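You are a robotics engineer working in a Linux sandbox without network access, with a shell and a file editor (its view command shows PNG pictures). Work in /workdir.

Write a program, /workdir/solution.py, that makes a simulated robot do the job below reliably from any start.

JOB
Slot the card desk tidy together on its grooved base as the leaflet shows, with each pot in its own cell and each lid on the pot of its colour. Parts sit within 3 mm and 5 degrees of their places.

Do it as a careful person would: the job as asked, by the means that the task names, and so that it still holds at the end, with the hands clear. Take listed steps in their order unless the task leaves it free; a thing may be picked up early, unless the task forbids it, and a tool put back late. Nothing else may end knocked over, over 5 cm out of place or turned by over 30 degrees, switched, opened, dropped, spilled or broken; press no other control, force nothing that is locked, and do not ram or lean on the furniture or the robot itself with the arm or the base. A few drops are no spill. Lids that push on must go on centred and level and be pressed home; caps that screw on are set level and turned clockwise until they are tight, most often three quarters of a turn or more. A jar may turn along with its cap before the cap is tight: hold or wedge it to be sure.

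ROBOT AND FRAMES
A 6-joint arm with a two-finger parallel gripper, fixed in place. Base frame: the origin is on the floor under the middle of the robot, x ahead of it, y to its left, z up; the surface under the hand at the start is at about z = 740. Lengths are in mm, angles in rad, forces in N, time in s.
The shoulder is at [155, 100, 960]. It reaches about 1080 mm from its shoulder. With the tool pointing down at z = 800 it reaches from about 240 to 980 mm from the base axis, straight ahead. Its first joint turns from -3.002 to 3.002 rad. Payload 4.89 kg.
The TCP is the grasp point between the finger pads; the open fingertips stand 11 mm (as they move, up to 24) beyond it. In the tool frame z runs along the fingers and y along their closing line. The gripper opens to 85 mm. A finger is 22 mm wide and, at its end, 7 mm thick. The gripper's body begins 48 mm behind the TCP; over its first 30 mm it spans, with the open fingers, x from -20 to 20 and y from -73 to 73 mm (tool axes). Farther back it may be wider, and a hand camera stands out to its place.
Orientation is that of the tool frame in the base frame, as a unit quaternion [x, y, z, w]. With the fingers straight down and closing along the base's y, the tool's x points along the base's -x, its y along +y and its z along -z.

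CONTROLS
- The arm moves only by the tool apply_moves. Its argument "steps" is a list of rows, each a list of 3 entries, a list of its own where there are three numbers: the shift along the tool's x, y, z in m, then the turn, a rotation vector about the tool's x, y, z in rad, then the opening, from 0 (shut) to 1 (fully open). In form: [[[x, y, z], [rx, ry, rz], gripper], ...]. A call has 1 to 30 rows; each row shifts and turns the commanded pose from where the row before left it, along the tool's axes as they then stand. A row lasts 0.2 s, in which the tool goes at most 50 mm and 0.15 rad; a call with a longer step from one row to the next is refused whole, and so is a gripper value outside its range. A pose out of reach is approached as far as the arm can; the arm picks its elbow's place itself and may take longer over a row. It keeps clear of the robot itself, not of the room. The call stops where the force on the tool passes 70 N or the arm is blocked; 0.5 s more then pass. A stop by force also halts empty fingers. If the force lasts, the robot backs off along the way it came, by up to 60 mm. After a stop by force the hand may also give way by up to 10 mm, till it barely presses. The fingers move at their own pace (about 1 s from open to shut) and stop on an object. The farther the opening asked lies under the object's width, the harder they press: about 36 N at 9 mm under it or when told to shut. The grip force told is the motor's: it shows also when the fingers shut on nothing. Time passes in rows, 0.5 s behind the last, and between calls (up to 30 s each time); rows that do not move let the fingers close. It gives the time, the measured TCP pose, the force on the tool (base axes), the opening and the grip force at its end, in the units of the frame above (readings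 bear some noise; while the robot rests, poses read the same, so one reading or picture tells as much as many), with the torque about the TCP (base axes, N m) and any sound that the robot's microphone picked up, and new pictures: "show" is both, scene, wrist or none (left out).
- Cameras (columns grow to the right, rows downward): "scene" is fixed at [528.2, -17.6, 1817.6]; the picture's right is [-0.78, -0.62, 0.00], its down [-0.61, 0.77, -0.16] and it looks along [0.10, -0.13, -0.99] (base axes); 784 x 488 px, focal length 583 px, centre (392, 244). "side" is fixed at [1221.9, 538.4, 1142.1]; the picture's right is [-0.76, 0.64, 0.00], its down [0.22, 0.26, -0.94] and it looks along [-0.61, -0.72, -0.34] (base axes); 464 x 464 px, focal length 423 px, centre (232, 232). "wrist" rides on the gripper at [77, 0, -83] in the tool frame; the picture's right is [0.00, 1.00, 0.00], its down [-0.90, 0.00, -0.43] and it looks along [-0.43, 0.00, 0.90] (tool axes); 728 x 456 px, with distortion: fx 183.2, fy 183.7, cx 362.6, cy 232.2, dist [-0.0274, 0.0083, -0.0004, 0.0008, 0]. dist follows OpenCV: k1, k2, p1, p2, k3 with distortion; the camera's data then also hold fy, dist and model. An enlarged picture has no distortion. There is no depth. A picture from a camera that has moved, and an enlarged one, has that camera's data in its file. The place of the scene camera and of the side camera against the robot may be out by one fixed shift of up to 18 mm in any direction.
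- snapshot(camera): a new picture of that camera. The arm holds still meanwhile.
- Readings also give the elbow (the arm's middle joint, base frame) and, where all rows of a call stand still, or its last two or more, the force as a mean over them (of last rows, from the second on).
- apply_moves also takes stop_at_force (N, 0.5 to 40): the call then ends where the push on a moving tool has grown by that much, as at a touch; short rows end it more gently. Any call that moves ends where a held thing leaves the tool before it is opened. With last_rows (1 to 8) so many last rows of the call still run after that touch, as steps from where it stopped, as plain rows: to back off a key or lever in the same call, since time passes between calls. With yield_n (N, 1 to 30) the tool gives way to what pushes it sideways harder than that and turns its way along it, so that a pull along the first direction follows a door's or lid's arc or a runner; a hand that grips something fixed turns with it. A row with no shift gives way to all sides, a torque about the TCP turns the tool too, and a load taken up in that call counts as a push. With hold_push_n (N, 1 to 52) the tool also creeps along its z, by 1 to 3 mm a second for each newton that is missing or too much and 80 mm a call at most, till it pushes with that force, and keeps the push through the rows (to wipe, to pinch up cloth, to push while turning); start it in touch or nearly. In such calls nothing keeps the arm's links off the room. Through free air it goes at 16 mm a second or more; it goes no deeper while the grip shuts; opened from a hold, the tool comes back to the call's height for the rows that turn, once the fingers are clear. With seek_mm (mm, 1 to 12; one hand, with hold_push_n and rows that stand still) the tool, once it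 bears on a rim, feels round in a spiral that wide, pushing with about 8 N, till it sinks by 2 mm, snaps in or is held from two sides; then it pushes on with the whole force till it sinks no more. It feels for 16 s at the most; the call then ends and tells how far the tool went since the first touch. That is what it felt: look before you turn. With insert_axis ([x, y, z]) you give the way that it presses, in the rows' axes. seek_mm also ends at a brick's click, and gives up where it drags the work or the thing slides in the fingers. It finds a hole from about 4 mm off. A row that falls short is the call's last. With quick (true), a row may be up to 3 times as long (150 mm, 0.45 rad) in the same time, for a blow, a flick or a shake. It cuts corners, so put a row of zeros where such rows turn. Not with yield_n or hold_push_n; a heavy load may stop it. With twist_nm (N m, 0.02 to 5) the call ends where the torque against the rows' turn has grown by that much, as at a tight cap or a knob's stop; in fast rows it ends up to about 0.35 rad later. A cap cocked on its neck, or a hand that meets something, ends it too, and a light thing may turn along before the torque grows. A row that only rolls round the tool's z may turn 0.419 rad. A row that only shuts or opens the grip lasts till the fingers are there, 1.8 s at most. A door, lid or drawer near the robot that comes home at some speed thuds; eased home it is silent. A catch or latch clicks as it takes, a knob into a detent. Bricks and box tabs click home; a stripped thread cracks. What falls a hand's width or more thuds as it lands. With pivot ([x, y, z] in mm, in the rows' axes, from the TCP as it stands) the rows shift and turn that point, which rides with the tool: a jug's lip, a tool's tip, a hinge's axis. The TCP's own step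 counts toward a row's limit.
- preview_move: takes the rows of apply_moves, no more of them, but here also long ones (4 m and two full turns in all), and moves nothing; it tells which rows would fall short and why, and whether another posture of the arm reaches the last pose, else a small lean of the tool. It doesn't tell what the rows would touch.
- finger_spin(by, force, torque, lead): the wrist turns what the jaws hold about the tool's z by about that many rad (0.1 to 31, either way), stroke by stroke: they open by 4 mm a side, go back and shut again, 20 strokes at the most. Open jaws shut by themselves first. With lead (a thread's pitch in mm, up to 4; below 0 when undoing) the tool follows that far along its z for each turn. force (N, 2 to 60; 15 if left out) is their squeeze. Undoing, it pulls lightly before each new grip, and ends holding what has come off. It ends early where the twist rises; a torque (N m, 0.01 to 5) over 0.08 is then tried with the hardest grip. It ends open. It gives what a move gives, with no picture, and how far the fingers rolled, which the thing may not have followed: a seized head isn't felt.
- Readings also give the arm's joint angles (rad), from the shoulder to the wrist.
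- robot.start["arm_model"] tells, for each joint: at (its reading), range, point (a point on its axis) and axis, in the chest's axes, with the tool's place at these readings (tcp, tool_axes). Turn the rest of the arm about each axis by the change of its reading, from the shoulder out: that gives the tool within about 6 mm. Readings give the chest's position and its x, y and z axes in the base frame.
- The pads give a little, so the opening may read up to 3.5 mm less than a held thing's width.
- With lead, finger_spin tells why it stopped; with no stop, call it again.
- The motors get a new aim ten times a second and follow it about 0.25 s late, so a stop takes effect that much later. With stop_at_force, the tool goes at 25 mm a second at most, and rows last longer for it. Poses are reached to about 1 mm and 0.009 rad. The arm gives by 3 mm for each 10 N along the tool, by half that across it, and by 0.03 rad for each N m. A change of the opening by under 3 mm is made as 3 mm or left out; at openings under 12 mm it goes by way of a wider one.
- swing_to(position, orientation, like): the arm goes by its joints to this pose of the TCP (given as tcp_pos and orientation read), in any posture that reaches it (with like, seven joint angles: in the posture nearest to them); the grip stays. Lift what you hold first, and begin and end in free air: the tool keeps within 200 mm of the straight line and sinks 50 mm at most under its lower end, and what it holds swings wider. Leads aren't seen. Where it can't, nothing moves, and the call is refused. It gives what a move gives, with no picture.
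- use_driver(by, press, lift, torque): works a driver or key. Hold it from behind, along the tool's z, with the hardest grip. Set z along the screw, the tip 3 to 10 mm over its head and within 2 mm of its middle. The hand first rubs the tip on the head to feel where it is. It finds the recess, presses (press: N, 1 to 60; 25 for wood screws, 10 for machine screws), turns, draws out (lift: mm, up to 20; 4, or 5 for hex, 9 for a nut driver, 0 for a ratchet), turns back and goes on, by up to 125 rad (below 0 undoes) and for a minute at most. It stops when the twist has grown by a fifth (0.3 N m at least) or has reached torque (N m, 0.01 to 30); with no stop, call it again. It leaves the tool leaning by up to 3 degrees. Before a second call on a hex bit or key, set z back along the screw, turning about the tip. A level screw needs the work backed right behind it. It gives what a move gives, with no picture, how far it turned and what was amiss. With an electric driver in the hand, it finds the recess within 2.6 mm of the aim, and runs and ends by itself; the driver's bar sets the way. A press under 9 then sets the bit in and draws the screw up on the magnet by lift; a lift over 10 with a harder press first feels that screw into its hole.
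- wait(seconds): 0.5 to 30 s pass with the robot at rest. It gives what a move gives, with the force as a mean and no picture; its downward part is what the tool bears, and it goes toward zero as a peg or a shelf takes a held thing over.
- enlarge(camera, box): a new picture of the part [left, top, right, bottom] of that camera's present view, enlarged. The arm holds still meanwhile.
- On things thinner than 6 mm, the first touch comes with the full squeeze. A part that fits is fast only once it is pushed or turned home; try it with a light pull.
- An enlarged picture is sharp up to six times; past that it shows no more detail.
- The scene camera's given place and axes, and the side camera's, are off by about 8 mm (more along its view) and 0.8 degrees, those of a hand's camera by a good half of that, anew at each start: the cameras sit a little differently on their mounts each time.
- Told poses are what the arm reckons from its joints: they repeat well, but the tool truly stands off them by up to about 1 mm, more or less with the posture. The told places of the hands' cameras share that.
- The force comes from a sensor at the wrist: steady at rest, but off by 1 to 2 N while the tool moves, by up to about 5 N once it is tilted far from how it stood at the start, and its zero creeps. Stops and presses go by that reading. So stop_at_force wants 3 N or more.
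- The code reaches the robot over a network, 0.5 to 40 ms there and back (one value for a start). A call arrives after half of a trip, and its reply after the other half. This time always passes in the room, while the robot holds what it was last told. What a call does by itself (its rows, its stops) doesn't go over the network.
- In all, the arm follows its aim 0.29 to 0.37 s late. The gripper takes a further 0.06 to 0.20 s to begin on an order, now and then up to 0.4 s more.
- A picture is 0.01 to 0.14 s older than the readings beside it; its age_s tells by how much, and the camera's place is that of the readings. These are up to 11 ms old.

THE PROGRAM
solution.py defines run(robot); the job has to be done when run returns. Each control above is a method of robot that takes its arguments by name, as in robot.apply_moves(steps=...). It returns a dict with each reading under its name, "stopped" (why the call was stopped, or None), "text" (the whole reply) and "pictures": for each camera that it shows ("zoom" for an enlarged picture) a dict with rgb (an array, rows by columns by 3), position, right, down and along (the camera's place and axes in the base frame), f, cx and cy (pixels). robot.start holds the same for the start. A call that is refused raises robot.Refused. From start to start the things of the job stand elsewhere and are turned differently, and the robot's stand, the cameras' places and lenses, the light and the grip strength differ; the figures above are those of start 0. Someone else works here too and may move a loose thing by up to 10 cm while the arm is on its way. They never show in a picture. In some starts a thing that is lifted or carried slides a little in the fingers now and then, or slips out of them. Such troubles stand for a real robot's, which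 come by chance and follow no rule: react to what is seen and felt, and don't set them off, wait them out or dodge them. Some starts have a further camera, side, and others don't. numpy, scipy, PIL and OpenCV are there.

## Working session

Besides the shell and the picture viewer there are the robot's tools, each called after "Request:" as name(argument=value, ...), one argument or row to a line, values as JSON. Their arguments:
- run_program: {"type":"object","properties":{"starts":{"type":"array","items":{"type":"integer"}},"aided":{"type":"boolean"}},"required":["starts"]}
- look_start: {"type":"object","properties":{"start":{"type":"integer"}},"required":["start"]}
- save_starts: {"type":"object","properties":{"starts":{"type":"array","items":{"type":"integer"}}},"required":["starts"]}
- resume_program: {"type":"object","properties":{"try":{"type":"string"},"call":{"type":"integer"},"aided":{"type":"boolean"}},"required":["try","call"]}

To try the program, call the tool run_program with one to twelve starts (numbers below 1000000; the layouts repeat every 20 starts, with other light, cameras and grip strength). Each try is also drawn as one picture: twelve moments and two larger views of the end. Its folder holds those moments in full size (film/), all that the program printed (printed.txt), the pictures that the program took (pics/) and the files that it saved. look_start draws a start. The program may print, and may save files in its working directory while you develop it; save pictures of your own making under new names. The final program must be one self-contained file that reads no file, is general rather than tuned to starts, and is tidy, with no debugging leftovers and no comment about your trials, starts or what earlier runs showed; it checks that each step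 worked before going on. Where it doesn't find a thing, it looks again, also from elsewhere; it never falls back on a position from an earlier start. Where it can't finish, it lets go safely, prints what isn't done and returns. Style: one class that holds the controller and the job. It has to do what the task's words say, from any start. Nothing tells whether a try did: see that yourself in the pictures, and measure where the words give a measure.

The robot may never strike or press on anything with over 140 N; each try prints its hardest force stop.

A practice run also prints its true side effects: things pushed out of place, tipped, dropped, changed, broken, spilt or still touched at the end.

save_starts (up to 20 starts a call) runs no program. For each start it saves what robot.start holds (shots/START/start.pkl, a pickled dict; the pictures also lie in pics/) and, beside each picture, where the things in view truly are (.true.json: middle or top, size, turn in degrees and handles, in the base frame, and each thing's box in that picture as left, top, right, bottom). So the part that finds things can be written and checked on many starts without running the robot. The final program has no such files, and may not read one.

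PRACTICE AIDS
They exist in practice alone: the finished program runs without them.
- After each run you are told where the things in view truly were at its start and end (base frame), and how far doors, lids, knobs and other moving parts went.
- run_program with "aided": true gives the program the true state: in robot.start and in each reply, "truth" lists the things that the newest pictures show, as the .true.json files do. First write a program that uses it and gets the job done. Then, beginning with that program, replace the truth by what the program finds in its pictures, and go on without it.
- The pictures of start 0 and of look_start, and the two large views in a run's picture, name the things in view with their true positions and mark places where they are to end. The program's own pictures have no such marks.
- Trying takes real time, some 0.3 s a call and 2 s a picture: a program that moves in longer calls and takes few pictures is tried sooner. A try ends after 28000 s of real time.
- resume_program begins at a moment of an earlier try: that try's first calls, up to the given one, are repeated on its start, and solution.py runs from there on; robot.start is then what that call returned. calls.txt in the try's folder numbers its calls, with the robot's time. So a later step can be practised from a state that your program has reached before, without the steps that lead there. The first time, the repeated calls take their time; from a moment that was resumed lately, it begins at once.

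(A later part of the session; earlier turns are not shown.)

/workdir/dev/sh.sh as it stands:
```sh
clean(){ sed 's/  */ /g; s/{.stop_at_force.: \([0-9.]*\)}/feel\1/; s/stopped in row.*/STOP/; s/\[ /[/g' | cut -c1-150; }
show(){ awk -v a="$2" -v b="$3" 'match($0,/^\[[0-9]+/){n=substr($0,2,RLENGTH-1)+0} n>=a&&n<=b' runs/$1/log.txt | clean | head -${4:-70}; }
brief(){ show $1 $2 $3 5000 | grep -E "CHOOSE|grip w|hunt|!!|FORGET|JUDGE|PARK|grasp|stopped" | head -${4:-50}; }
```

Request:
run_program(
  starts=[24,25,26,27,28,29],
)

```text
start 24: the program ran to its end; ended at 876 s after 497 calls; force stops 0; side effects: none; picture: runs/036_start24/film.png
truly, at the start (base frame, mm): grooved base middle [455.0, 483.0, 749.0], turned -101.0 degrees; long card wall middle [527.0, 722.0, 775.0], turned -90.0 degrees; long card wall middle [561.0, 722.0, 775.0], turned -90.0 degrees; long card wall middle [595.0, 722.0, 775.0], turned -90.0 degrees; short card wall middle [391.0, 722.0, 770.0], turned -90.0 degrees; short card wall middle [425.0, 722.0, 770.0], turned -90.0 degrees; short card wall middle [459.0, 722.0, 770.0], turned -90.0 degrees; short card wall middle [493.0, 722.0, 770.0], turned -90.0 degrees; teal card pot middle [391.0, -36.0, 786.0], turned 36.0 degrees; orange card pot middle [644.0, 334.0, 783.0], turned 74.0 degrees; blue card pot middle [493.0, 220.0, 778.0], turned -89.0 degrees; blue card lid middle [459.0, 322.0, 762.0], turned -110.0 degrees; red card pot middle [501.0, -74.0, 769.0], turned -135.0 degrees; red card lid middle [566.0, 299.0, 762.0], turned -6.0 degrees; yellow card pot middle [300.0, 408.0, 769.0], turned 120.0 degrees; yellow card lid middle [507.0, 119.0, 762.0], turned 70.0 degrees
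truly, at the end (base frame, mm): grooved base middle [454.0, 479.0, 749.0], turned -102.0 degrees; long card wall middle [504.0, 468.0, 774.0], turned -102.0 degrees; long card wall middle [455.0, 478.0, 774.0], turned -102.0 degrees; long card wall middle [406.0, 489.0, 774.0], turned -102.0 degrees; short card wall middle [470.0, 552.0, 779.0], turned -12.0 degrees; short card wall middle [460.0, 503.0, 779.0], turned -12.0 degrees; short card wall middle [450.0, 454.0, 779.0], turned -12.0 degrees; short card wall middle [439.0, 405.0, 779.0], turned -12.0 degrees; teal card pot middle [490.0, 522.0, 804.0], turned -102.0 degrees; orange card pot middle [480.0, 473.0, 797.0], turned -102.0 degrees; blue card pot middle [470.0, 424.0, 787.0], turned 168.0 degrees; blue card lid middle [470.0, 425.0, 823.0], turned 78.0 degrees; red card pot middle [441.0, 532.0, 787.0], turned 168.0 degrees; red card lid middle [442.0, 533.0, 823.0], turned -102.0 degrees; yellow card pot middle [431.0, 484.0, 787.0], turned 78.0 degrees; yellow card lid middle [432.0, 484.0, 823.0], turned -12.0 degrees
[421] yellow lid: it is not seen in its place
[497] The desk tidy is complete.

start 25: the program ran to its end; ended at 969 s after 534 calls; force stops 0; side effects: none; picture: runs/036_start25/film.png
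truly, at the start (base frame, mm): grooved base middle [730.0, -129.0, 749.0], turned -140.0 degrees; long card wall middle [962.0, 6.0, 775.0], turned -139.0 degrees; long card wall middle [984.0, -19.0, 775.0], turned -139.0 degrees; long card wall middle [1006.0, -45.0, 775.0], turned -139.0 degrees; short card wall middle [873.0, 109.0, 770.0], turned -139.0 degrees; short card wall middle [895.0, 84.0, 770.0], turned -139.0 degrees; short card wall middle [917.0, 58.0, 770.0], turned -139.0 degrees; short card wall middle [940.0, 32.0, 770.0], turned -139.0 degrees; teal card pot middle [320.0, -456.0, 786.0], turned 167.0 degrees; orange card pot middle [740.0, -521.0, 779.0], turned -80.0 degrees; blue card pot middle [575.0, -334.0, 778.0], turned -134.0 degrees; blue card lid middle [407.0, -430.0, 762.0], turned 71.0 degrees; red card pot middle [529.0, -535.0, 778.0], turned 133.0 degrees; red card lid middle [483.0, -185.0, 753.0], turned 76.0 degrees; yellow card pot middle [412.0, -251.0, 769.0], turned 60.0 degrees; yellow card lid middle [515.0, -438.0, 762.0], turned -57.0 degrees
truly, at the end (base frame, mm): grooved base middle [731.0, -128.0, 749.0], turned -139.0 degrees; long card wall middle [764.0, -166.0, 774.0], turned 41.0 degrees; long card wall middle [731.0, -128.0, 774.0], turned -139.0 degrees; long card wall middle [699.0, -90.0, 774.0], turned -139.0 degrees; short card wall middle [788.0, -79.0, 779.0], turned -49.0 degrees; short card wall middle [750.0, -112.0, 779.0], turned -49.0 degrees; short card wall middle [713.0, -144.0, 779.0], turned 131.0 degrees; short card wall middle [675.0, -177.0, 779.0], turned 131.0 degrees; teal card pot middle [786.0, -115.0, 804.0], turned -49.0 degrees; orange card pot middle [748.0, -148.0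, 797.0], turned 130.0 degrees; blue card pot middle [711.0, -180.0, 787.0], turned 131.0 degrees; blue card lid middle [711.0, -181.0, 823.0], turned -139.0 degrees; red card pot middle [753.0, -77.0, 787.0], turned 41.0 degrees; red card lid middle [752.0, -77.0, 823.0], turned -49.0 degrees; yellow card pot middle [715.0, -109.0, 787.0], turned -49.0 degrees; yellow card lid middle [715.0, -110.0, 823.0], turned 41.0 degrees
[57] back long wall: it slipped out of the fingers
[358] yellow pot: it slipped out of the fingers
[534] The desk tidy is complete.

start 26: the program ran to its end; ended at 934 s after 587 calls; force stops 0; side effects: none; picture: runs/036_start26/film.png
truly, at the start (base frame, mm): grooved base middle [782.0, -121.0, 749.0], turned -130.0 degrees; long card wall middle [985.0, 30.0, 775.0], turned -131.0 degrees; long card wall middle [1011.0, 8.0, 775.0], turned -131.0 degrees; long card wall middle [1037.0, -15.0, 775.0], turned -131.0 degrees; short card wall middle [883.0, 119.0, 770.0], turned -131.0 degrees; short card wall middle [908.0, 97.0, 770.0], turned -131.0 degrees; short card wall middle [934.0, 75.0, 770.0], turned -131.0 degrees; short card wall middle [960.0, 52.0, 770.0], turned -131.0 degrees; teal card pot middle [511.0, -426.0, 795.0], turned 27.0 degrees; orange card pot middle [512.0, -155.0, 779.0], turned 70.0 degrees; blue card pot middle [610.0, -299.0, 778.0], turned -134.0 degrees; blue card lid middle [533.0, -327.0, 762.0], turned 180.0 degrees; red card pot middle [704.0, -457.0, 769.0], turned -178.0 degrees; red card lid middle [431.0, -231.0, 753.0], turned 9.0 degrees; yellow card pot middle [697.0, -259.0, 778.0], turned -174.0 degrees; yellow card lid middle [371.0, -279.0, 753.0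], turned 144.0 degrees
truly, at the end (base frame, mm): grooved base middle [781.0, -123.0, 749.0], turned -130.0 degrees; long card wall middle [820.0, -155.0, 774.0], turned -130.0 degrees; long card wall middle [782.0, -123.0, 774.0], turned -130.0 degrees; long card wall middle [743.0, -91.0, 774.0], turned -130.0 degrees; short card wall middle [830.0, -66.0, 779.0], turned 140.0 degrees; short card wall middle [798.0, -104.0, 779.0], turned 140.0 degrees; short card wall middle [766.0, -142.0, 779.0], turned 140.0 degrees; short card wall middle [734.0, -181.0, 779.0], turned 140.0 degrees; teal card pot middle [833.0, -101.0, 804.0], turned -40.0 degrees; orange card pot middle [802.0, -139.0, 797.0], turned -130.0 degrees; blue card pot middle [769.0, -178.0, 787.0], turned -40.0 degrees; blue card lid middle [769.0, -178.0, 823.0], turned 50.0 degrees; red card pot middle [795.0, -69.0, 787.0], turned 141.0 degrees; red card lid middle [795.0, -69.0, 823.0], turned 141.0 degrees; yellow card pot middle [763.0, -106.0, 787.0], turned -40.0 degrees; yellow card lid middle [763.0, -107.0, 823.0], turned -130.0 degrees
[367] teal pot: it does not go in
[587] The desk tidy is complete.

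start 27: the program ran to its end; ended at 778 s after 441 calls; force stops 0; side effects: none; picture: runs/036_start27/film.png
truly, at the start (base frame, mm): grooved base middle [670.0, -142.0, 749.0], turned -131.0 degrees; long card wall middle [894.0, 8.0, 775.0], turned -138.0 degrees; long card wall middle [917.0, -17.0, 775.0], turned -138.0 degrees; long card wall middle [940.0, -42.0, 775.0], turned -138.0 degrees; short card wall middle [803.0, 109.0, 770.0], turned -138.0 degrees; short card wall middle [826.0, 84.0, 770.0], turned -138.0 degrees; short card wall middle [848.0, 59.0, 770.0], turned -138.0 degrees; short card wall middle [871.0, 34.0, 770.0], turned -138.0 degrees; teal card pot middle [290.0, -318.0, 786.0], turned -2.0 degrees; orange card pot middle [735.0, -270.0, 779.0], turned -57.0 degrees; blue card pot middle [504.0, -334.0, 778.0], turned -134.0 degrees; blue card lid middle [637.0, 10.0, 753.0], turned -23.0 degrees; red card pot middle [551.0, -285.0, 778.0], turned -145.0 degrees; red card lid middle [590.0, -402.0, 762.0], turned -112.0 degrees; yellow card pot middle [556.0, -572.0, 769.0], turned -45.0 degrees; yellow card lid middle [433.0, -532.0, 762.0], turned -130.0 degrees
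truly, at the end (base frame, mm): grooved base middle [671.0, -141.0, 749.0], turned -130.0 degrees; long card wall middle [710.0, -173.0, 774.0], turned 50.0 degrees; long card wall middle [672.0, -141.0, 774.0], turned -130.0 degrees; long card wall middle [633.0, -108.0, 774.0], turned -130.0 degrees; short card wall middle [720.0, -84.0, 779.0], turned 140.0 degrees; short card wall middle [688.0, -122.0, 779.0], turned 139.0 degrees; short card wall middle [656.0, -160.0, 779.0], turned 140.0 degrees; short card wall middle [623.0, -198.0, 779.0], turned 140.0 degrees; teal card pot middle [723.0, -120.0, 804.0], turned -130.0 degrees; orange card pot middle [690.0, -157.0, 797.0], turned 139.0 degrees; blue card pot middle [659.0, -196.0, 787.0], turned 50.0 degrees; blue card lid middle [658.0, -195.0, 823.0], turned 140.0 degrees; red card pot middle [685.0, -87.0, 787.0], turned -40.0 degrees; red card lid middle [685.0, -87.0, 823.0], turned -40.0 degrees; yellow card pot middle [652.0, -124.0, 787.0], turned 49.0 degrees; yellow card lid middle [653.0, -124.0, 823.0], turned -41.0 degrees
[441] The desk tidy is complete.

start 28: the program ran to its end; ended at 858 s after 508 calls; force stops 0; side effects: none; picture: runs/036_start28/film.png
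truly, at the start (base frame, mm): grooved base middle [671.0, -137.0, 749.0], turned -139.0 degrees; long card wall middle [880.0, -2.0, 775.0], turned -130.0 degrees; long card wall middle [906.0, -24.0, 775.0], turned -130.0 degrees; long card wall middle [932.0, -46.0, 775.0], turned -130.0 degrees; short card wall middle [776.0, 85.0, 770.0], turned -130.0 degrees; short card wall middle [802.0, 63.0, 770.0], turned -130.0 degrees; short card wall middle [828.0, 41.0, 770.0], turned -130.0 degrees; short card wall middle [854.0, 19.0, 770.0], turned -130.0 degrees; teal card pot middle [585.0, -448.0, 792.0], turned 83.0 degrees; orange card pot middle [391.0, -208.0, 779.0], turned -146.0 degrees; blue card pot middle [504.0, -335.0, 778.0], turned -134.0 degrees; blue card lid middle [552.0, -41.0, 753.0], turned 31.0 degrees; red card pot middle [478.0, -164.0, 774.0], turned 179.0 degrees; red card lid middle [328.0, -289.0, 753.0], turned 128.0 degrees; yellow card pot middle [290.0, -459.0, 769.0], turned 34.0 degrees; yellow card lid middle [643.0, -376.0, 759.0], turned 48.0 degrees
truly, at the end (base frame, mm): grooved base middle [673.0, -135.0, 749.0], turned -139.0 degrees; long card wall middle [706.0, -173.0, 774.0], turned -139.0 degrees; long card wall middle [673.0, -135.0, 774.0], turned -139.0 degrees; long card wall middle [640.0, -97.0, 774.0], turned -139.0 degrees; short card wall middle [730.0, -85.0, 779.0], turned -49.0 degrees; short card wall middle [692.0, -119.0, 779.0], turned 131.0 degrees; short card wall middle [655.0, -152.0, 779.0], turned 131.0 degrees; short card wall middle [617.0, -185.0, 779.0], turned 131.0 degrees; teal card pot middle [727.0, -120.0, 804.0], turned -138.0 degrees; orange card pot middle [691.0, -154.0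, 797.0], turned 41.0 degrees; blue card pot middle [652.0, -188.0, 787.0], turned -139.0 degrees; blue card lid middle [653.0, -188.0, 823.0], turned -139.0 degrees; red card pot middle [694.0, -83.0, 787.0], turned 131.0 degrees; red card lid middle [694.0, -83.0, 823.0], turned 41.0 degrees; yellow card pot middle [657.0, -117.0, 787.0], turned 41.0 degrees; yellow card lid middle [656.0, -117.0, 823.0], turned 131.0 degrees
[508] The desk tidy is complete.

start 29: the program ran to its end; ended at 829 s after 471 calls; force stops 0; side effects: none; picture: runs/036_start29/film.png
truly, at the start (base frame, mm): grooved base middle [491.0, -495.0, 749.0], turned -170.0 degrees; long card wall middle [740.0, -528.0, 775.0], turned -179.0 degrees; long card wall middle [740.0, -562.0, 775.0], turned -179.0 degrees; long card wall middle [740.0, -596.0, 775.0], turned -179.0 degrees; short card wall middle [738.0, -392.0, 770.0], turned -179.0 degrees; short card wall middle [738.0, -426.0, 770.0], turned -179.0 degrees; short card wall middle [739.0, -460.0, 770.0], turned -179.0 degrees; short card wall middle [739.0, -494.0, 770.0], turned -179.0 degrees; teal card pot middle [134.0, -547.0, 795.0], turned 4.0 degrees; orange card pot middle [202.0, -765.0, 779.0], turned 13.0 degrees; blue card pot middle [220.0, -493.0, 778.0], turned -179.0 degrees; blue card lid middle [218.0, -308.0, 753.0], turned -56.0 degrees; red card pot middle [305.0, -312.0, 769.0], turned -103.0 degrees; red card lid middle [398.0, -361.0, 753.0], turned 169.0 degrees; yellow card pot middle [2.0, -536.0, 774.0], turned -24.0 degrees; yellow card lid middle [64.0, -377.0, 762.0], turned -154.0 degrees
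truly, at the end (base frame, mm): grooved base middle [488.0, -495.0, 749.0], turned -170.0 degrees; long card wall middle [496.0, -545.0, 774.0], turned -170.0 degrees; long card wall middle [488.0, -495.0, 774.0], turned -170.0 degrees; long card wall middle [480.0, -446.0, 774.0], turned -170.0 degrees; short card wall middle [562.0, -483.0, 779.0], turned 100.0 degrees; short card wall middle [512.0, -491.0, 779.0], turned 100.0 degrees; short card wall middle [463.0, -499.0, 779.0], turned 100.0 degrees; short card wall middle [414.0, -507.0, 779.0], turned 99.0 degrees; teal card pot middle [541.0, -512.0, 804.0], turned -170.0 degrees; orange card pot middle [492.0, -520.0, 797.0], turned -170.0 degrees; blue card pot middle [442.0, -528.0, 787.0], turned -171.0 degrees; blue card lid middle [443.0, -528.0, 823.0], turned 99.0 degrees; red card pot middle [533.0, -461.0, 787.0], turned -170.0 degrees; red card lid middle [533.0, -461.0, 823.0], turned -170.0 degrees; yellow card pot middle [483.0, -470.0, 787.0], turned -169.0 degrees; yellow card lid middle [484.0, -470.0, 823.0], turned -79.0 degrees
[287] yellow pot: it is no longer where it was
[471] The desk tidy is complete.
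```

View /workdir/runs/036_start26/film.png

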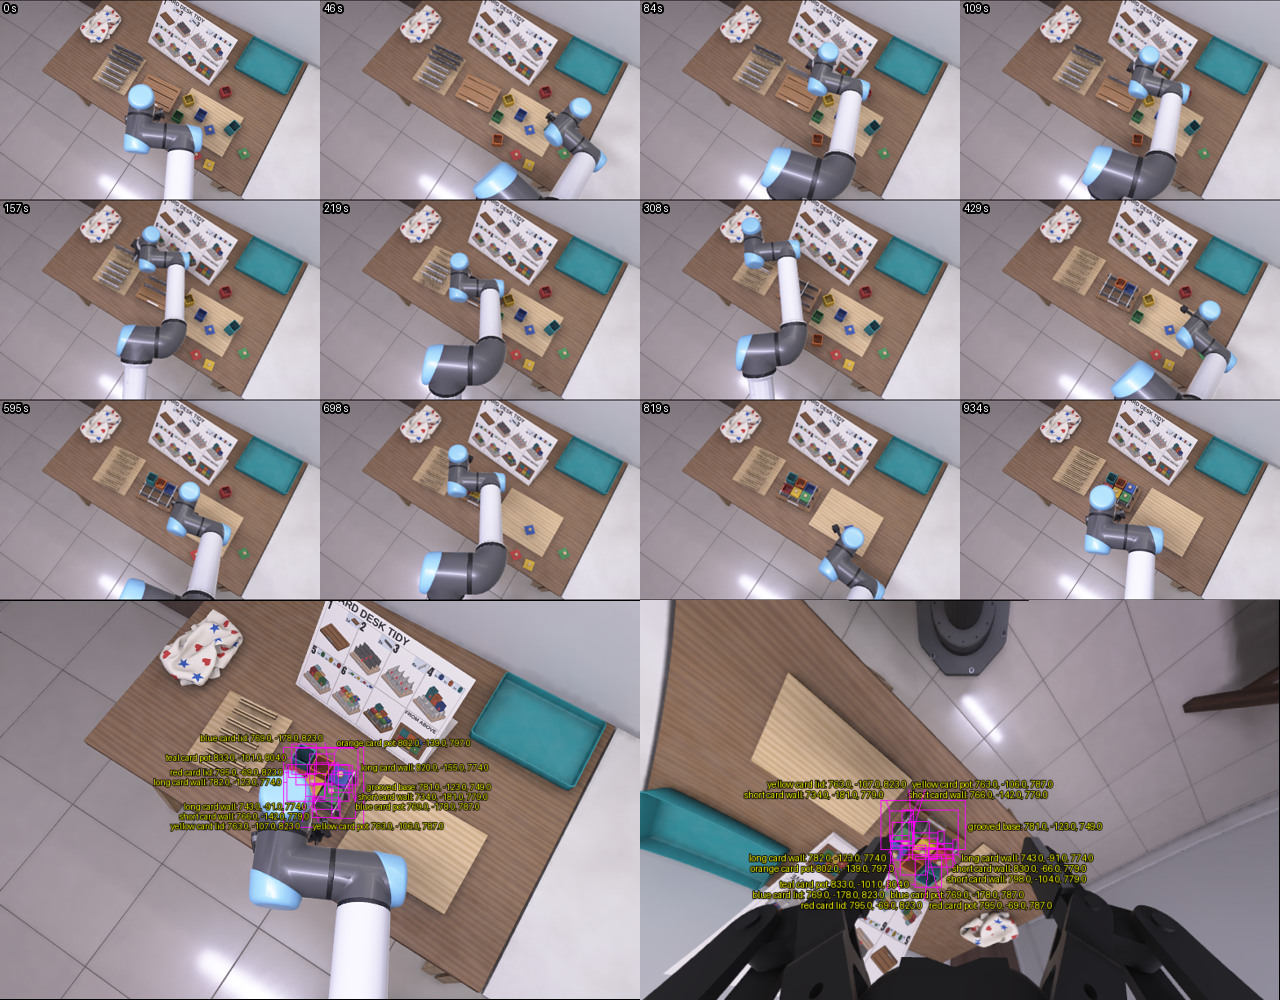

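```bash
cd /workdir; . dev/sh.sh; show 036_start26 295 400 140 | cut -c1-130; ls runs/036_start26 runs/036_start26/film
```

```text
[295 t480 c41] in goal [-0.33 -0.52 46.55 0.3 -0.37 -0.29] F [0.6, -0.3, -1.5] gap 2.8 
[296 t481 c41] in goal [-0.26 -0.46 46.55 0.3 -0.37 -0.29] F [0.6, -0.2, -1.4] gap 2.8 
[297 t483 c41] feel6.0 in goal [0.48 0.54 38.35 0.3 -0.37 -0.29] F [-0.5, -0.1, -0.2] gap 2.8 STOP
[298 t484 c41] in goal [0.25 0.34 51.65 0.3 -0.37 -0.29] F [0.5, -0.3, -1.6] gap 2.8 
[299 t485 c41] in goal [0.56 0.55 51.71 0.14 0.09 -0.29] F [0.6, 0.1, -1.1] gap 2.8 
[300 t486 c41] feel6 in goal [2.23 -0.28 46.6 -0.37 -0.18 0.23] F [-0.8, -0.2, -0.8] gap 2.8 
[301 t487 c41] in goal [1.46 -0.92 46.6 -0.37 -0.18 0.23] F [-0.4, -0.7, -0.5] gap 2.8 
[302 t488 c41] in goal [0.92 0.06 46.4 -0.37 -0.18 0.23] F [0.1, -0.8, -1.0] gap 2.8 
[303 t490 c41] feel6.0 in goal [0.52 0.73 38.08 -0.32 -0.08 0.23] F [-0.8, 0.4, -0.5] gap 2.8 STOP
[304 t491 c41] in goal [0.68 0.5 51.5 -0.37 -0.18 0.23] F [-0.5, -0.4, -0.4] gap 2.8 
[305 t492 c41] in goal [-1.37 -0.03 51.91 0.14 0.09 0.23] F [-0.5, -0.7, -0.5] gap 2.8 
[306 t493 c41] feel6 in goal [-1.66 0.41 45.71 0.14 0.09 -0.29] F [0.4, 0.1, -0.6] gap 2.8 
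[307 t494 c41] in goal [-1.26 -0.55 45.31 0.14 0.09 -0.29] F [0.1, -0.6, -1.0] gap 2.8 
[308 t495 c41] in goal [-0.63 0.74 45.31 0.14 0.09 -0.29] F [-0.9, -0.4, -0.8] gap 2.8 
[309 t496 c41] in goal [-1.19 -0.63 46.51 0.14 0.09 -0.29] F [-0.1, -0.3, -0.9] gap 2.8 
[310 t497 c41] in goal [-1.74 0.35 46.11 0.14 0.09 -0.29] F [-0.7, 0.1, -1.1] gap 2.8 
[311 t498 c41] in goal [-1.19 -0.63 46.11 0.14 0.09 -0.29] F [0.0, 0.8, -0.9] gap 2.8 
[312 t499 c41] in goal [-1.67 0.27 45.91 0.14 0.09 -0.29] F [-0.2, 0.8, -0.9] gap 2.8 
[313 t501 c41] feel6.0 in goal [-1.65 0.56 38.21 0.14 0.09 -0.29] F [0.5, -0.1, 0.5] gap 2.8 STOP
[314 t502 c41] in goal [-1.8 0.42 51.51 0.14 0.09 -0.29] F [-0.7, 0.4, -1.0] gap 2.8 
[315 t503 c41] in goal [2.06 0.97 51.76 -0.27 -0.23 0.23] F [-0.1, 0.2, -1.5] gap 2.8 
[316 t504 c41] feel6 in goal [1.29 1.55 46.51 0.14 0.09 -0.29] F [-0.2, -0.2, -1.5] gap 2.8 
[317 t505 c41] feel6.0 in goal [1.33 1.98 42.21 0.14 0.09 -0.29] F [-0.1, -0.3, 0.1] gap 2.8 STOP
[318 t506 c41] in goal [1.59 1.66 56.21 0.14 0.09 -0.29] F [-0.2, -0.1, -1.6] gap 2.8 
[319 t508 c41] in goal [-1.72 -1.49 56.11 0.14 0.09 0.23] F [0.0, -0.3, -1.4] gap 2.8 
[320 t509 c41] feel6 in goal [-1.26 -2. 45.76 -0.27 -0.23 -0.29] F [-0.5, -0.6, -1.4] gap 2.8 
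[321 t510 c41] in goal [-0.84 -0.62 45.36 -0.27 -0.23 -0.29] F [-0.5, 0.0, -0.6] gap 2.8 
[322 t511 c41] in goal [-1.54 -1.97 45.46 -0.27 -0.23 -0.29] F [0.9, -0.4, -0.9] gap 2.8 
[323 t512 c41] in goal [-1.06 -0.67 46.36 -0.27 -0.23 -0.29] F [0.4, 0.0, -0.9] gap 2.8 
[324 t513 c41] in goal [-1.61 -2.03 46.16 -0.27 -0.23 -0.29] F [0.2, 0.1, -0.8] gap 2.8 
[325 t514 c41] in goal [-0.99 -0.74 46.06 -0.27 -0.23 -0.29] F [0.7, 0.2, -1.6] gap 2.8 
[326 t515 c41] in goal [-1.61 -2.03 46.06 -0.27 -0.23 -0.29] F [0.2, 0.4, -0.7] gap 2.8 
[327 t516 c41] in goal [-1.04 -0.53 45.66 -0.27 -0.23 -0.29] F [0.1, 0.1, -0.7] gap 2.8 
[328 t517 c41] in goal [-1.83 -2.08 45.76 -0.27 -0.23 -0.29] F [0.5, 0.2, -0.5] gap 2.8 
[329 t519 c41] feel6.0 in goal [-2.05 -1.54 38.46 -0.27 0.03 -0.29] F [-0.2, 0.5, 0.5] gap 2.8 STOP
[330 t520 c41] in goal [-1.87 -1.92 52.26 -0.27 0.03 -0.29] F [-0.4, 0.6, -1.2] gap 2.8 
[331 t521 c41] in goal [1.42 -1.43 52.06 -0.27 0.03 0.23] F [-0.2, -0.3, -1.3] gap 2.8 
[332 t522 c41] feel6 in goal [1.2 -1.06 45.99 0.19 0.19 0.23] F [0.3, -0.1, -0.9] gap 2.8 
[333 t524 c41] feel6.0 in goal [1.03 -0.54 37.99 0.19 0.19 0.23] F [0.3, 0.0, -0.5] gap 2.8 STOP
[334 t525 c41] in goal [1.28 -1.64 51.69 0.19 0.19 0.23] F [0.3, 0.3, -1.2] gap 2.8 
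[335 t526 c41] in goal [-1.21 2.13 51.58 0.5 -0.21 -0.29] F [-0.9, 0.0, -1.3] gap 2.8 
[336 t527 c41] feel6 in goal [-1.48 1.49 46.02 -0.17 -0.02 -0.29] F [0.3, -0.2, -1.5] gap 2.8 
[337 t528 c41] feel6.0 in goal [-1.38 1.84 42.22 -0.17 -0.02 -0.29] F [-0.1, -0.7, 0.8] gap 2.8 STOP
[338 t530 c41] in goal [-0.9 0.78 55.92 -0.17 -0.02 -0.29] F [-0.1, -0.3, -1.0] gap 2.8 
[339 t530 c41] in goal [-0.27 2.45 55.92 -0.17 -0.02 0.23] F [-0.4, 0.1, -1.4] gap 2.8 
[340 t532 c41] feel6 in goal [0.42 2.67 46.32 -0.17 -0.02 0.12] F [0.1, 0.4, -1.1] gap 2.8 
[341 t532 c41] in goal [-0.98 2.17 46.32 -0.17 -0.02 0.12] F [0.7, -0.7, -0.9] gap 2.8 
[342 t534 c41] in goal [0.14 2.7 45.92 -0.17 -0.02 0.12] F [-0.2, 0.1, -1.1] gap 2.8 
[343 t535 c41] feel6.0 in goal [0.46 3.37 42.09 -0.07 0.19 0.23] F [0.1, 0.5, 0.5] gap 2.8 STOP
[344 t536 c41] in goal [0.17 3.24 55.49 -0.07 0.19 0.23] F [0.4, 0.2, -0.7] gap 2.8 
[345 t537 c41] in goal [0.22 -2.78 56.3 0.14 -0.17 -0.29] F [0.1, -0.3, -0.4] gap 2.8 
[346 t538 c41] feel6 in goal [-0.22 -3.03 45.68 -0.07 0.19 0.23] F [-0.5, 0.4, -1.3] gap 2.8 
[347 t539 c41] in goal [0.19 -1.65 45.68 -0.07 0.19 0.23] F [0.1, 1.0, -0.6] gap 2.8 
[348 t540 c41] in goal [-0.13 -2.83 45.48 -0.07 0.19 0.23] F [0.2, -0.2, -1.0] gap 2.8 
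[349 t542 c41] feel6.0 in goal [-0.22 -3.13 41.82 -0.17 0.23 0.23] F [-0.1, 0.2, 0.4] gap 2.8 STOP
[350 t543 c41] in goal [-0.3 -3.11 55.18 -0.07 0.19 0.23] F [-1.0, 0.0, -1.7] gap 2.8 
[351 t544 c41] in goal [3.56 0.24 55.51 0.14 -0.17 -0.29] F [0.1, 0.2, -1.1] gap 2.8 
[352 t545 c41] feel6 in goal [1.73 0.26 46.18 -0.07 0.19 0.23] F [0.5, 0.6, -1.0] gap 2.8 
[353 t546 c41] in goal [3. -0.5 45.98 -0.07 0.19 0.23] F [-0.2, -0.1, -0.6] gap 2.8 
[354 t547 c41] in goal [2.68 0.52 45.98 -0.07 0.19 0.23] F [-0.3, 0.1, -0.6] gap 2.8 
[355 t548 c41] in goal [2.12 -0.84 45.78 -0.07 0.19 0.23] F [-1.0, -0.6, -0.3] gap 2.8 
[356 t549 c41] in goal [2.74 0.45 45.58 -0.07 0.19 0.23] F [-1.2, -0.6, -0.8] gap 2.8 
[357 t550 c41] feel6.0 in goal [2.55 0.68 42.28 -0.07 0.19 0.23] F [-0.3, -0.4, -0.1] gap 2.8 STOP
[358 t552 c41] in goal [2.55 0.67 56.48 -0.07 0.19 0.23] F [0.0, 0.2, -1.2] gap 2.8 
[359 t553 c41] in goal [-2.22 -0.93 56.18 -0.07 0.19 0.23] F [0.1, -0.6, -0.5] gap 2.8 
[360 t554 c41] feel6 in goal [-2.6 0.48 45.61 0.14 -0.17 -0.29] F [0.3, -0.3, -1.3] gap 2.8 
[361 t555 c41] in goal [-2.6 0.48 45.71 0.14 -0.17 -0.29] F [0.5, -0.6, -1.1] gap 2.8 
[362 t556 c41] in goal [-3.4 0.2 45.71 0.14 -0.17 -0.29] F [0.9, -0.1, -0.5] gap 2.8 
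[363 t557 c41] in goal [-2.33 -0.47 45.71 0.14 -0.17 -0.29] F [1.0, -0.7, -1.0] gap 2.8 
[364 t558 c41] in goal [-2.33 -0.47 45.71 0.14 -0.17 -0.29] F [0.6, -0.4, -1.0] gap 2.8 
[365 t559 c41] in goal [-2.31 0.45 45.51 0.14 -0.17 -0.29] F [0.4, -0.2, -0.8] gap 2.8 
[366 t560 c41] feel6.0 in goal [-2.76 0.99 42.21 0.14 -0.17 -0.29] F [-0.2, -0.7, 0.3] gap 2.8 STOP
[367 t562 c41] in goal [-2.87 0.5 56.11 0.14 -0.17 -0.29] F [0.3, -0.4, -1.4] gap 2.8 
!! teal pot: it does not go in
 fit#124 check_hold pic [368] sup 0.85/142 [-0. 0.12 0.06 -0.04 0.06 0.12]
 fit#125 check_hold pic [368] sup 0.86/143 [0.03 0.1 0.04 -0.03 0.08 0.18]
[368 t562 c41] hold change (tool axes) [-0. 0.12 0.06 -0.04 0.06 0.12]
 fit#126 track pic [371] sup 0.88/394 [-0.68 0.09 0.04 -0. -0. 0.14]
 fit#127 track pic [371] sup 0.92/386 [-2.66 0.06 0.02 -0. -0. 0.17]
 fit#128 track pic [371] sup 0.94/153 [0.29 -0.51 -0. -0. 0. -0.11]
 fit#129 check_hold pic [374] sup 0.93/142 [-0.12 0.22 -0.16 0.06 -0.01 -0.13]
 fit#130 check_hold pic [374] sup 0.93/142 [-0.15 0.24 -0.15 0.07 -0.02 -0.2 ]
[374 t570 c42] hold change (tool axes) [-0.12 0.22 -0.16 0.06 -0.01 -0.13]
 fit#131 socket pic [374] sup 0.90/502 [-0.44 0.46 0.32 -0.29 -0.15 0.01]
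[375 t572 c42] in goal [-0.11 0.57 67.34 0.38 -0.04 -0.14] F [-1.2, 0.7, 0.2] gap 2.8 
[376 t573 c42] feel6 in goal [-0.65 -0.66 45.88 -0.28 0.09 -0.14] F [-0.4, 0.1, -0.6] gap 2.8 
[377 t574 c42] in goal [0.37 -0.32 45.48 -0.28 0.09 -0.14] F [0.0, -0.3, -0.7] gap 2.8 
[378 t575 c42] in goal [-0.4 0.59 45.58 -0.28 0.09 -0.14] F [0.1, 0.0, -0.9] gap 2.8 
[379 t576 c42] in goal [0.53 -0.2 45.29 -0.28 0.09 -0.14] F [-0.2, -0.2, -0.1] gap 2.8 
[380 t577 c42] in goal [0.46 -0.12 45.28 -0.28 0.09 -0.14] F [-0.3, 0.0, -0.4] gap 2.8 
[381 t582 c42] feel6.0 in goal [-0.11 -0.28 0.18 -0.28 0.09 -0.14] F [0.4, -0.2, 0.5] gap 2.8 STOP
 fit#132 track pic [385] sup 0.88/633 [-0.2 0.67 0.03 -0. -0. 0.19]
 fit#133 track pic [385] sup 0.85/183 [0.71 -0.11 -0. -0. -0. -0.04]
 fit#134 measure pic [385] sup 0.92/171 [-0.61 0.08 0.27 0.03 0.03 -0.27]
 fit#135 measure pic [385] sup 0.96/171 [-0.11 0.61 0.37 0.48 -0.44 -0.47]
 fit#136 flip pic [385] sup 0.93/110 [0.05 -0.04 -0.18 0.08 0.1 0.03]
[385 t586 c43] JUDGE teal pot True [-0.5 -0.13 0.16 -0.03 0.03 -0.26] base [781.75 -125.05 -129.82]
[385 t586 c43] CHOOSE green pot at [626.66 -186.93 778.11] up [0. -0.01 1. ] yaw 45
[385 t586 c44] grip w 3.0 [-21. 0. 69.43] z [0. -0. -1.] x [0. 1. 0.] tilt 0
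 fit#137 measure pic [388] sup 1.00/184 [-0.11 0.43 0.43 -0.34 0.05 0.07]
 fit#138 measure pic [388] sup 1.00/184 [-0.21 0.47 0.6 -0.01 0.21 0.01]
 fit#139 flip pic [388] sup 1.00/128 [-0.02 -0. -0.06 0.02 -0.03 0.03]
[391 t601 c45] grasp [0.58 0.2 0.17 0.43 0.01 -0.19] gap 2.8 37.0 F [-0.1, 0.1, -0.6]
 fit#140 check_hold pic [396] sup 0.93/138 [0.45 -0.26 0.18 0.06 -0.14 -0.1 ]
 fit#141 check_hold pic [396] sup 0.92/144 [0.51 -0.27 0.12 0.06 -0.18 -0.07]
[396 t608 c45] hold change (tool axes) [0.45 -0.26 0.18 0.06 -0.14 -0.1 ]
 fit#142 socket pic [396] sup 0.89/514 [-0.55 -0.35 0.2 0.32 0.11 -0.06]
[397 t609 c45] in goal [-0.07 -0.01 66.87 0.18 -0.19 -0.17] F [0.9, 0.2, -1.0] gap 2.8 
[398 t611 c45] feel6 in goal [0.36 -0.9 45.4 -0.37 -0.03 -0.17] F [0.0, 0.4, -0.3] gap 2.8 
[399 t612 c45] in goal [-0.14 -0.14 45.51 -0.37 -0.03 -0.17] F [-0.1, -0.4, -0.4] gap 2.8 
[400 t617 c45] feel6.0 in goal [-0.02 0.02 0.11 -0.37 -0.03 -0.17] F [0.3, 0.3, 0.8] gap 2.8 STOP
 fit#143 track pic [404] sup 0.83/694 [-0.39 -0.46 0.04 -0. -0. -0.01]
 fit#144 track pic [404] sup 1.00/222 [0.49 -0.32 -0. 0. -0. -0.11]
 fit#145 measure pic [404] sup 0.98/152 [-0.08 -0.94 0.22 -0.24 -0.09 0.13]
 fit#146 measure pic [404] sup 0.94/154 [0.49 -1.2 0.14 -0.27 -0.61 0.3 ]
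 fit#147 flip pic [404] sup 0.96/93 [0.04 0.03 0.06 -0.37 0.22 -0.14]
runs/036_start26:
calls.txt
film
film.png
log.pkl
log.txt
pics
printed.txt
solution.py

runs/036_start26/film:
00_0s.png
01_46s.png
02_84s.png
03_109s.png
04_157s.png
05_219s.png
06_308s.png
07_429s.png
08_595s.png
09_698s.png
10_819s.png
11_934s.png
```

```bash
cd /workdir; . dev/sh.sh; show 036_start24 405 440 60 | cut -c1-130; echo; show 036_start29 280 300 30 | cut -c1-130
```

```text
[405 t712 c57] hold change (tool axes) [-0.06 -0.42 -0.07 0.04 -0.11 0.11]
 fit#176 socket pic [405] sup 1.00/20 [0.8 -0. 0.14 0. -0. -0.12]
[406 t713 c57] in goal [-0.23 -0.07 31.13 0.49 0.32 -0.18] F [0.2, 0.1, 0.2] gap 15.7 
[407 t715 c57] feel6 in goal [0.31 0.34 10.12 0.09 -0.3 -0.18] F [0.4, 0.5, 0.1] gap 15.7 
[408 t716 c57] in goal [0.35 0.14 10.22 0.09 -0.3 -0.18] F [0.6, 0.6, 0.2] gap 15.7 
[409 t717 c57] in goal [-0.7 -0.19 10.02 0.09 -0.3 -0.18] F [0.3, 0.5, 0.4] gap 15.7 
[410 t718 c57] in goal [0.35 0.14 9.92 0.09 -0.3 -0.18] F [0.8, 1.1, 0.7] gap 15.7 
[411 t720 c57] feel8.0 in goal [0.21 0.32 -0.48 0.09 -0.3 -0.18] F [0.5, 0.7, 1.1] gap 15.7 STOP
[412 t721 c57] in goal [-1.51 -0.27 1.32 0.09 -0.3 -0.18] F [0.1, 0.4, 0.5] gap 15.7 
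[413 t722 c57] feel8.0 in goal [-1.53 -0.17 -0.48 0.09 -0.3 -0.18] F [0.1, 0.9, 0.7] gap 15.7 STOP
[414 t723 c57] in goal [1.92 -0.02 1.42 0.09 -0.3 -0.18] F [0.3, 0.5, -0.4] gap 15.7 
[415 t725 c57] feel8.0 in goal [1.28 0.25 -0.48 0.08 -0.19 -0.18] F [-0.1, 0.0, 0.7] gap 15.7 STOP
[416 t726 c57] in goal [0.87 0.42 1.21 -0.48 -0.37 -0.18] F [0.2, 0.6, 0.3] gap 15.7 
[417 t727 c57] feel8.0 in goal [1.01 1.09 -0.48 -0.24 -0.45 -0.07] F [-0.1, 0.1, 1.1] gap 15.7 STOP
 fit#177 track pic [421] sup 0.88/698 [0.28 1.02 -0.01 0. 0. -0.03]
 fit#178 track pic [421] sup 0.63/108 [-0.4 0.09 -0. -0. 0. -0.11]
 fit#179 measure pic [421] sup 0.82/112 [-0.68 0.69 0.03 0.32 -0.49 0.08]
 fit#180 measure pic [421] sup 1.00/94 [1.17 1.04 3.21 1.2 -0.71 0.06]
[421 t732 c57] JUDGE yellow lid False [-0.66 2.05 3.35 0.72 1.2 -0.06] base [455.64 478.63 -102.47]
!! yellow lid: it is not seen in its place
 fit#181 track pic [423] sup 0.88/512 [-0.26 -0.5 -0.05 -0. 0. 0.02]
 fit#182 track pic [423] sup 0.90/511 [-0.24 -0.46 -0.03 -0. 0. 0.03]
 fit#183 track pic [423] sup 0.96/154 [-0.33 -0.45 -0. -0. 0. -0.01]
[423 t733 c58] FORGET yellow lid [432.57 485.01 826.08] 
[423 t733 c58] SEARCH yellow lid [432.57 485.01 826.08]
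 recognise pic 426 blue lid merit 0.00 at [470.62 412.98 767.4 ] tilt 27
 recognise pic 428 red lid merit 0.00 at [440.53 542.8 767.4 ] tilt 27
 recognise pic 430 blue lid merit 0.00 at [477.4 414.56 767.4 ] tilt 27
 recognise pic 432 blue lid merit 0.00 at [477.78 411.82 767.4 ] tilt 27
 hunt#225 pics [426, 428, 430, 432] yellow lid merit 0.83 sup 0.96/488 at [431.69 484.55 824.26] up [-0.01 0. 1. ]
 fit#226 search pic [426, 428, 430, 432] sup 0.97/434 [0.08 -0. 0.62 -0.15 0.19 0.01]
 fit#227 search pic [426, 428, 430, 432] sup 0.95/416 [-0.02 0.12 0.06 0.33 0.11 0.01]
[432 t750 c69] JUDGE yellow lid True [-0.05 1.33 0.64 -0.15 0.19 0.18] base [454.83 479.41 -102.47]
[432 t750 c69] CHOOSE red lid at [565.41 298.97 763.25] up [-0.02 -0.01 1. ] yaw -6
[432 t750 c69] grip w 15.7 [-0. 0. 35.13] z [0. -0. -1.] x [0. 1. 0.] tilt 1
 fit#228 measure pic [435] sup 0.88/130 [0.55 0.76 0.18 0.18 0.05 -0.34]
 fit#229 measure pic [435] sup 0.91/132 [0.56 1.29 -0.41 1.43 -0.66 -0.38]
[438 t770 c69] grasp [-0.67 0.32 -0.4 -0.11 0.23 -0.12] gap 15.7 21.8 F [-0.2, -0.2, 0.3]
 fit#230 check_hold pic [444] sup 0.81/108 [-0.35 -0.22 0.28 0.03 -0.21 -0.12]
 fit#231 check_hold pic [444] sup 0.88/102 [-0.71 -0.44 1.25 -0.21 -0.83 -0.06]

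[280 t496 c52] feel6.0 in goal [-0.24 -0.56 0.79 -0.17 -0.06 -0.07] F [0.3, 0.4, 0.4] gap 2.9 STOP
 fit#136 track pic [284] sup 0.92/641 [0.05 -0.06 -0.01 -0. -0. -0.04]
 fit#137 track pic [284] sup 0.93/224 [0.19 -0.13 -0. -0. -0. 0.04]
 fit#138 measure pic [284] sup 0.93/191 [-0.42 -0.01 0.28 0.4 0.2 -0.11]
 fit#139 measure pic [284] sup 0.92/191 [-0.36 0.12 0.9 0.56 0.37 -0.12]
 fit#140 flip pic [284] sup 0.92/130 [0.11 -0.04 -0.36 0.08 -0.31 0.05]
[284 t500 c53] JUDGE green pot True [-0.52 0.38 0.25 0.2 -0.4 -0.06] base [487.59 -495.58 -170.7 ]
[284 t500 c53] CHOOSE yellow pot at [1.74 -536.67 774.32] up [0.01 -0.21 0.98] yaw 67
[284 t500 c53] grip w 3.0 [-21. -7.73 65.73] z [0. 0.71 -0.71] x [-0. -0.71 -0.71] tilt 33
 fit#141 measure pic [287] sup 0.13/192 [0.7 0.64 2.31 1.63 1.5 -2.21]
 fit#142 measure pic [287] sup 0.28/196 [12.54 1.08 0.48 3.67 -1.22 -2.2 ]
 fit#143 flip pic [287] sup 0.33/136 [-0.01 -0.18 0.22 0. -0.02 -0.02]
!! yellow pot: it is no longer where it was
[287 t508 c54] FORGET yellow pot [1.74 -536.67 774.32] 
[287 t508 c54] SEARCH yellow pot [1.74 -536.67 774.32]
 hunt#159 pics [291, 293, 295, 299] yellow pot merit 0.91 sup 0.91/948 at [-65.13 -542.75 769.48] up [-0. 0.01 1. ]
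 fit#170 search pic [291, 293, 295, 299] sup 0.90/948 [0.02 -0.02 0.42 0.26 0.06 -0.04]
 fit#171 search pic [291, 293, 295, 299] sup 0.91/948 [-0. 0.01 0. 0.01 0. -0.03]
 fit#172 flip pic [291, 293, 295, 299] sup 0.89/708 [0.06 0.11 -0.08 0.21 -0.13 0.04]
[299 t526 c67] CHOOSE yellow pot at [-65.14 -542.74 769.42] up [-0. 0. 1.] yaw 63
[299 t526 c68] grip w 3.0 [-21. -7.73 65.73] z [0. 0.71 -0.71] x [-0. -0.71 -0.71] tilt 45
 fit#173 measure pic [302] sup 0.93/196 [-0.54 0.32 0.14 0.11 0.02 0.33]
 fit#174 measure pic [302] sup 0.92/196 [-0.57 0.3 -0.26 -0.11 -0.01 0.35]
 fit#175 flip pic [302] sup 0.84/136 [0.02 0.03 0.11 -0.04 -0.02 0.03]
```

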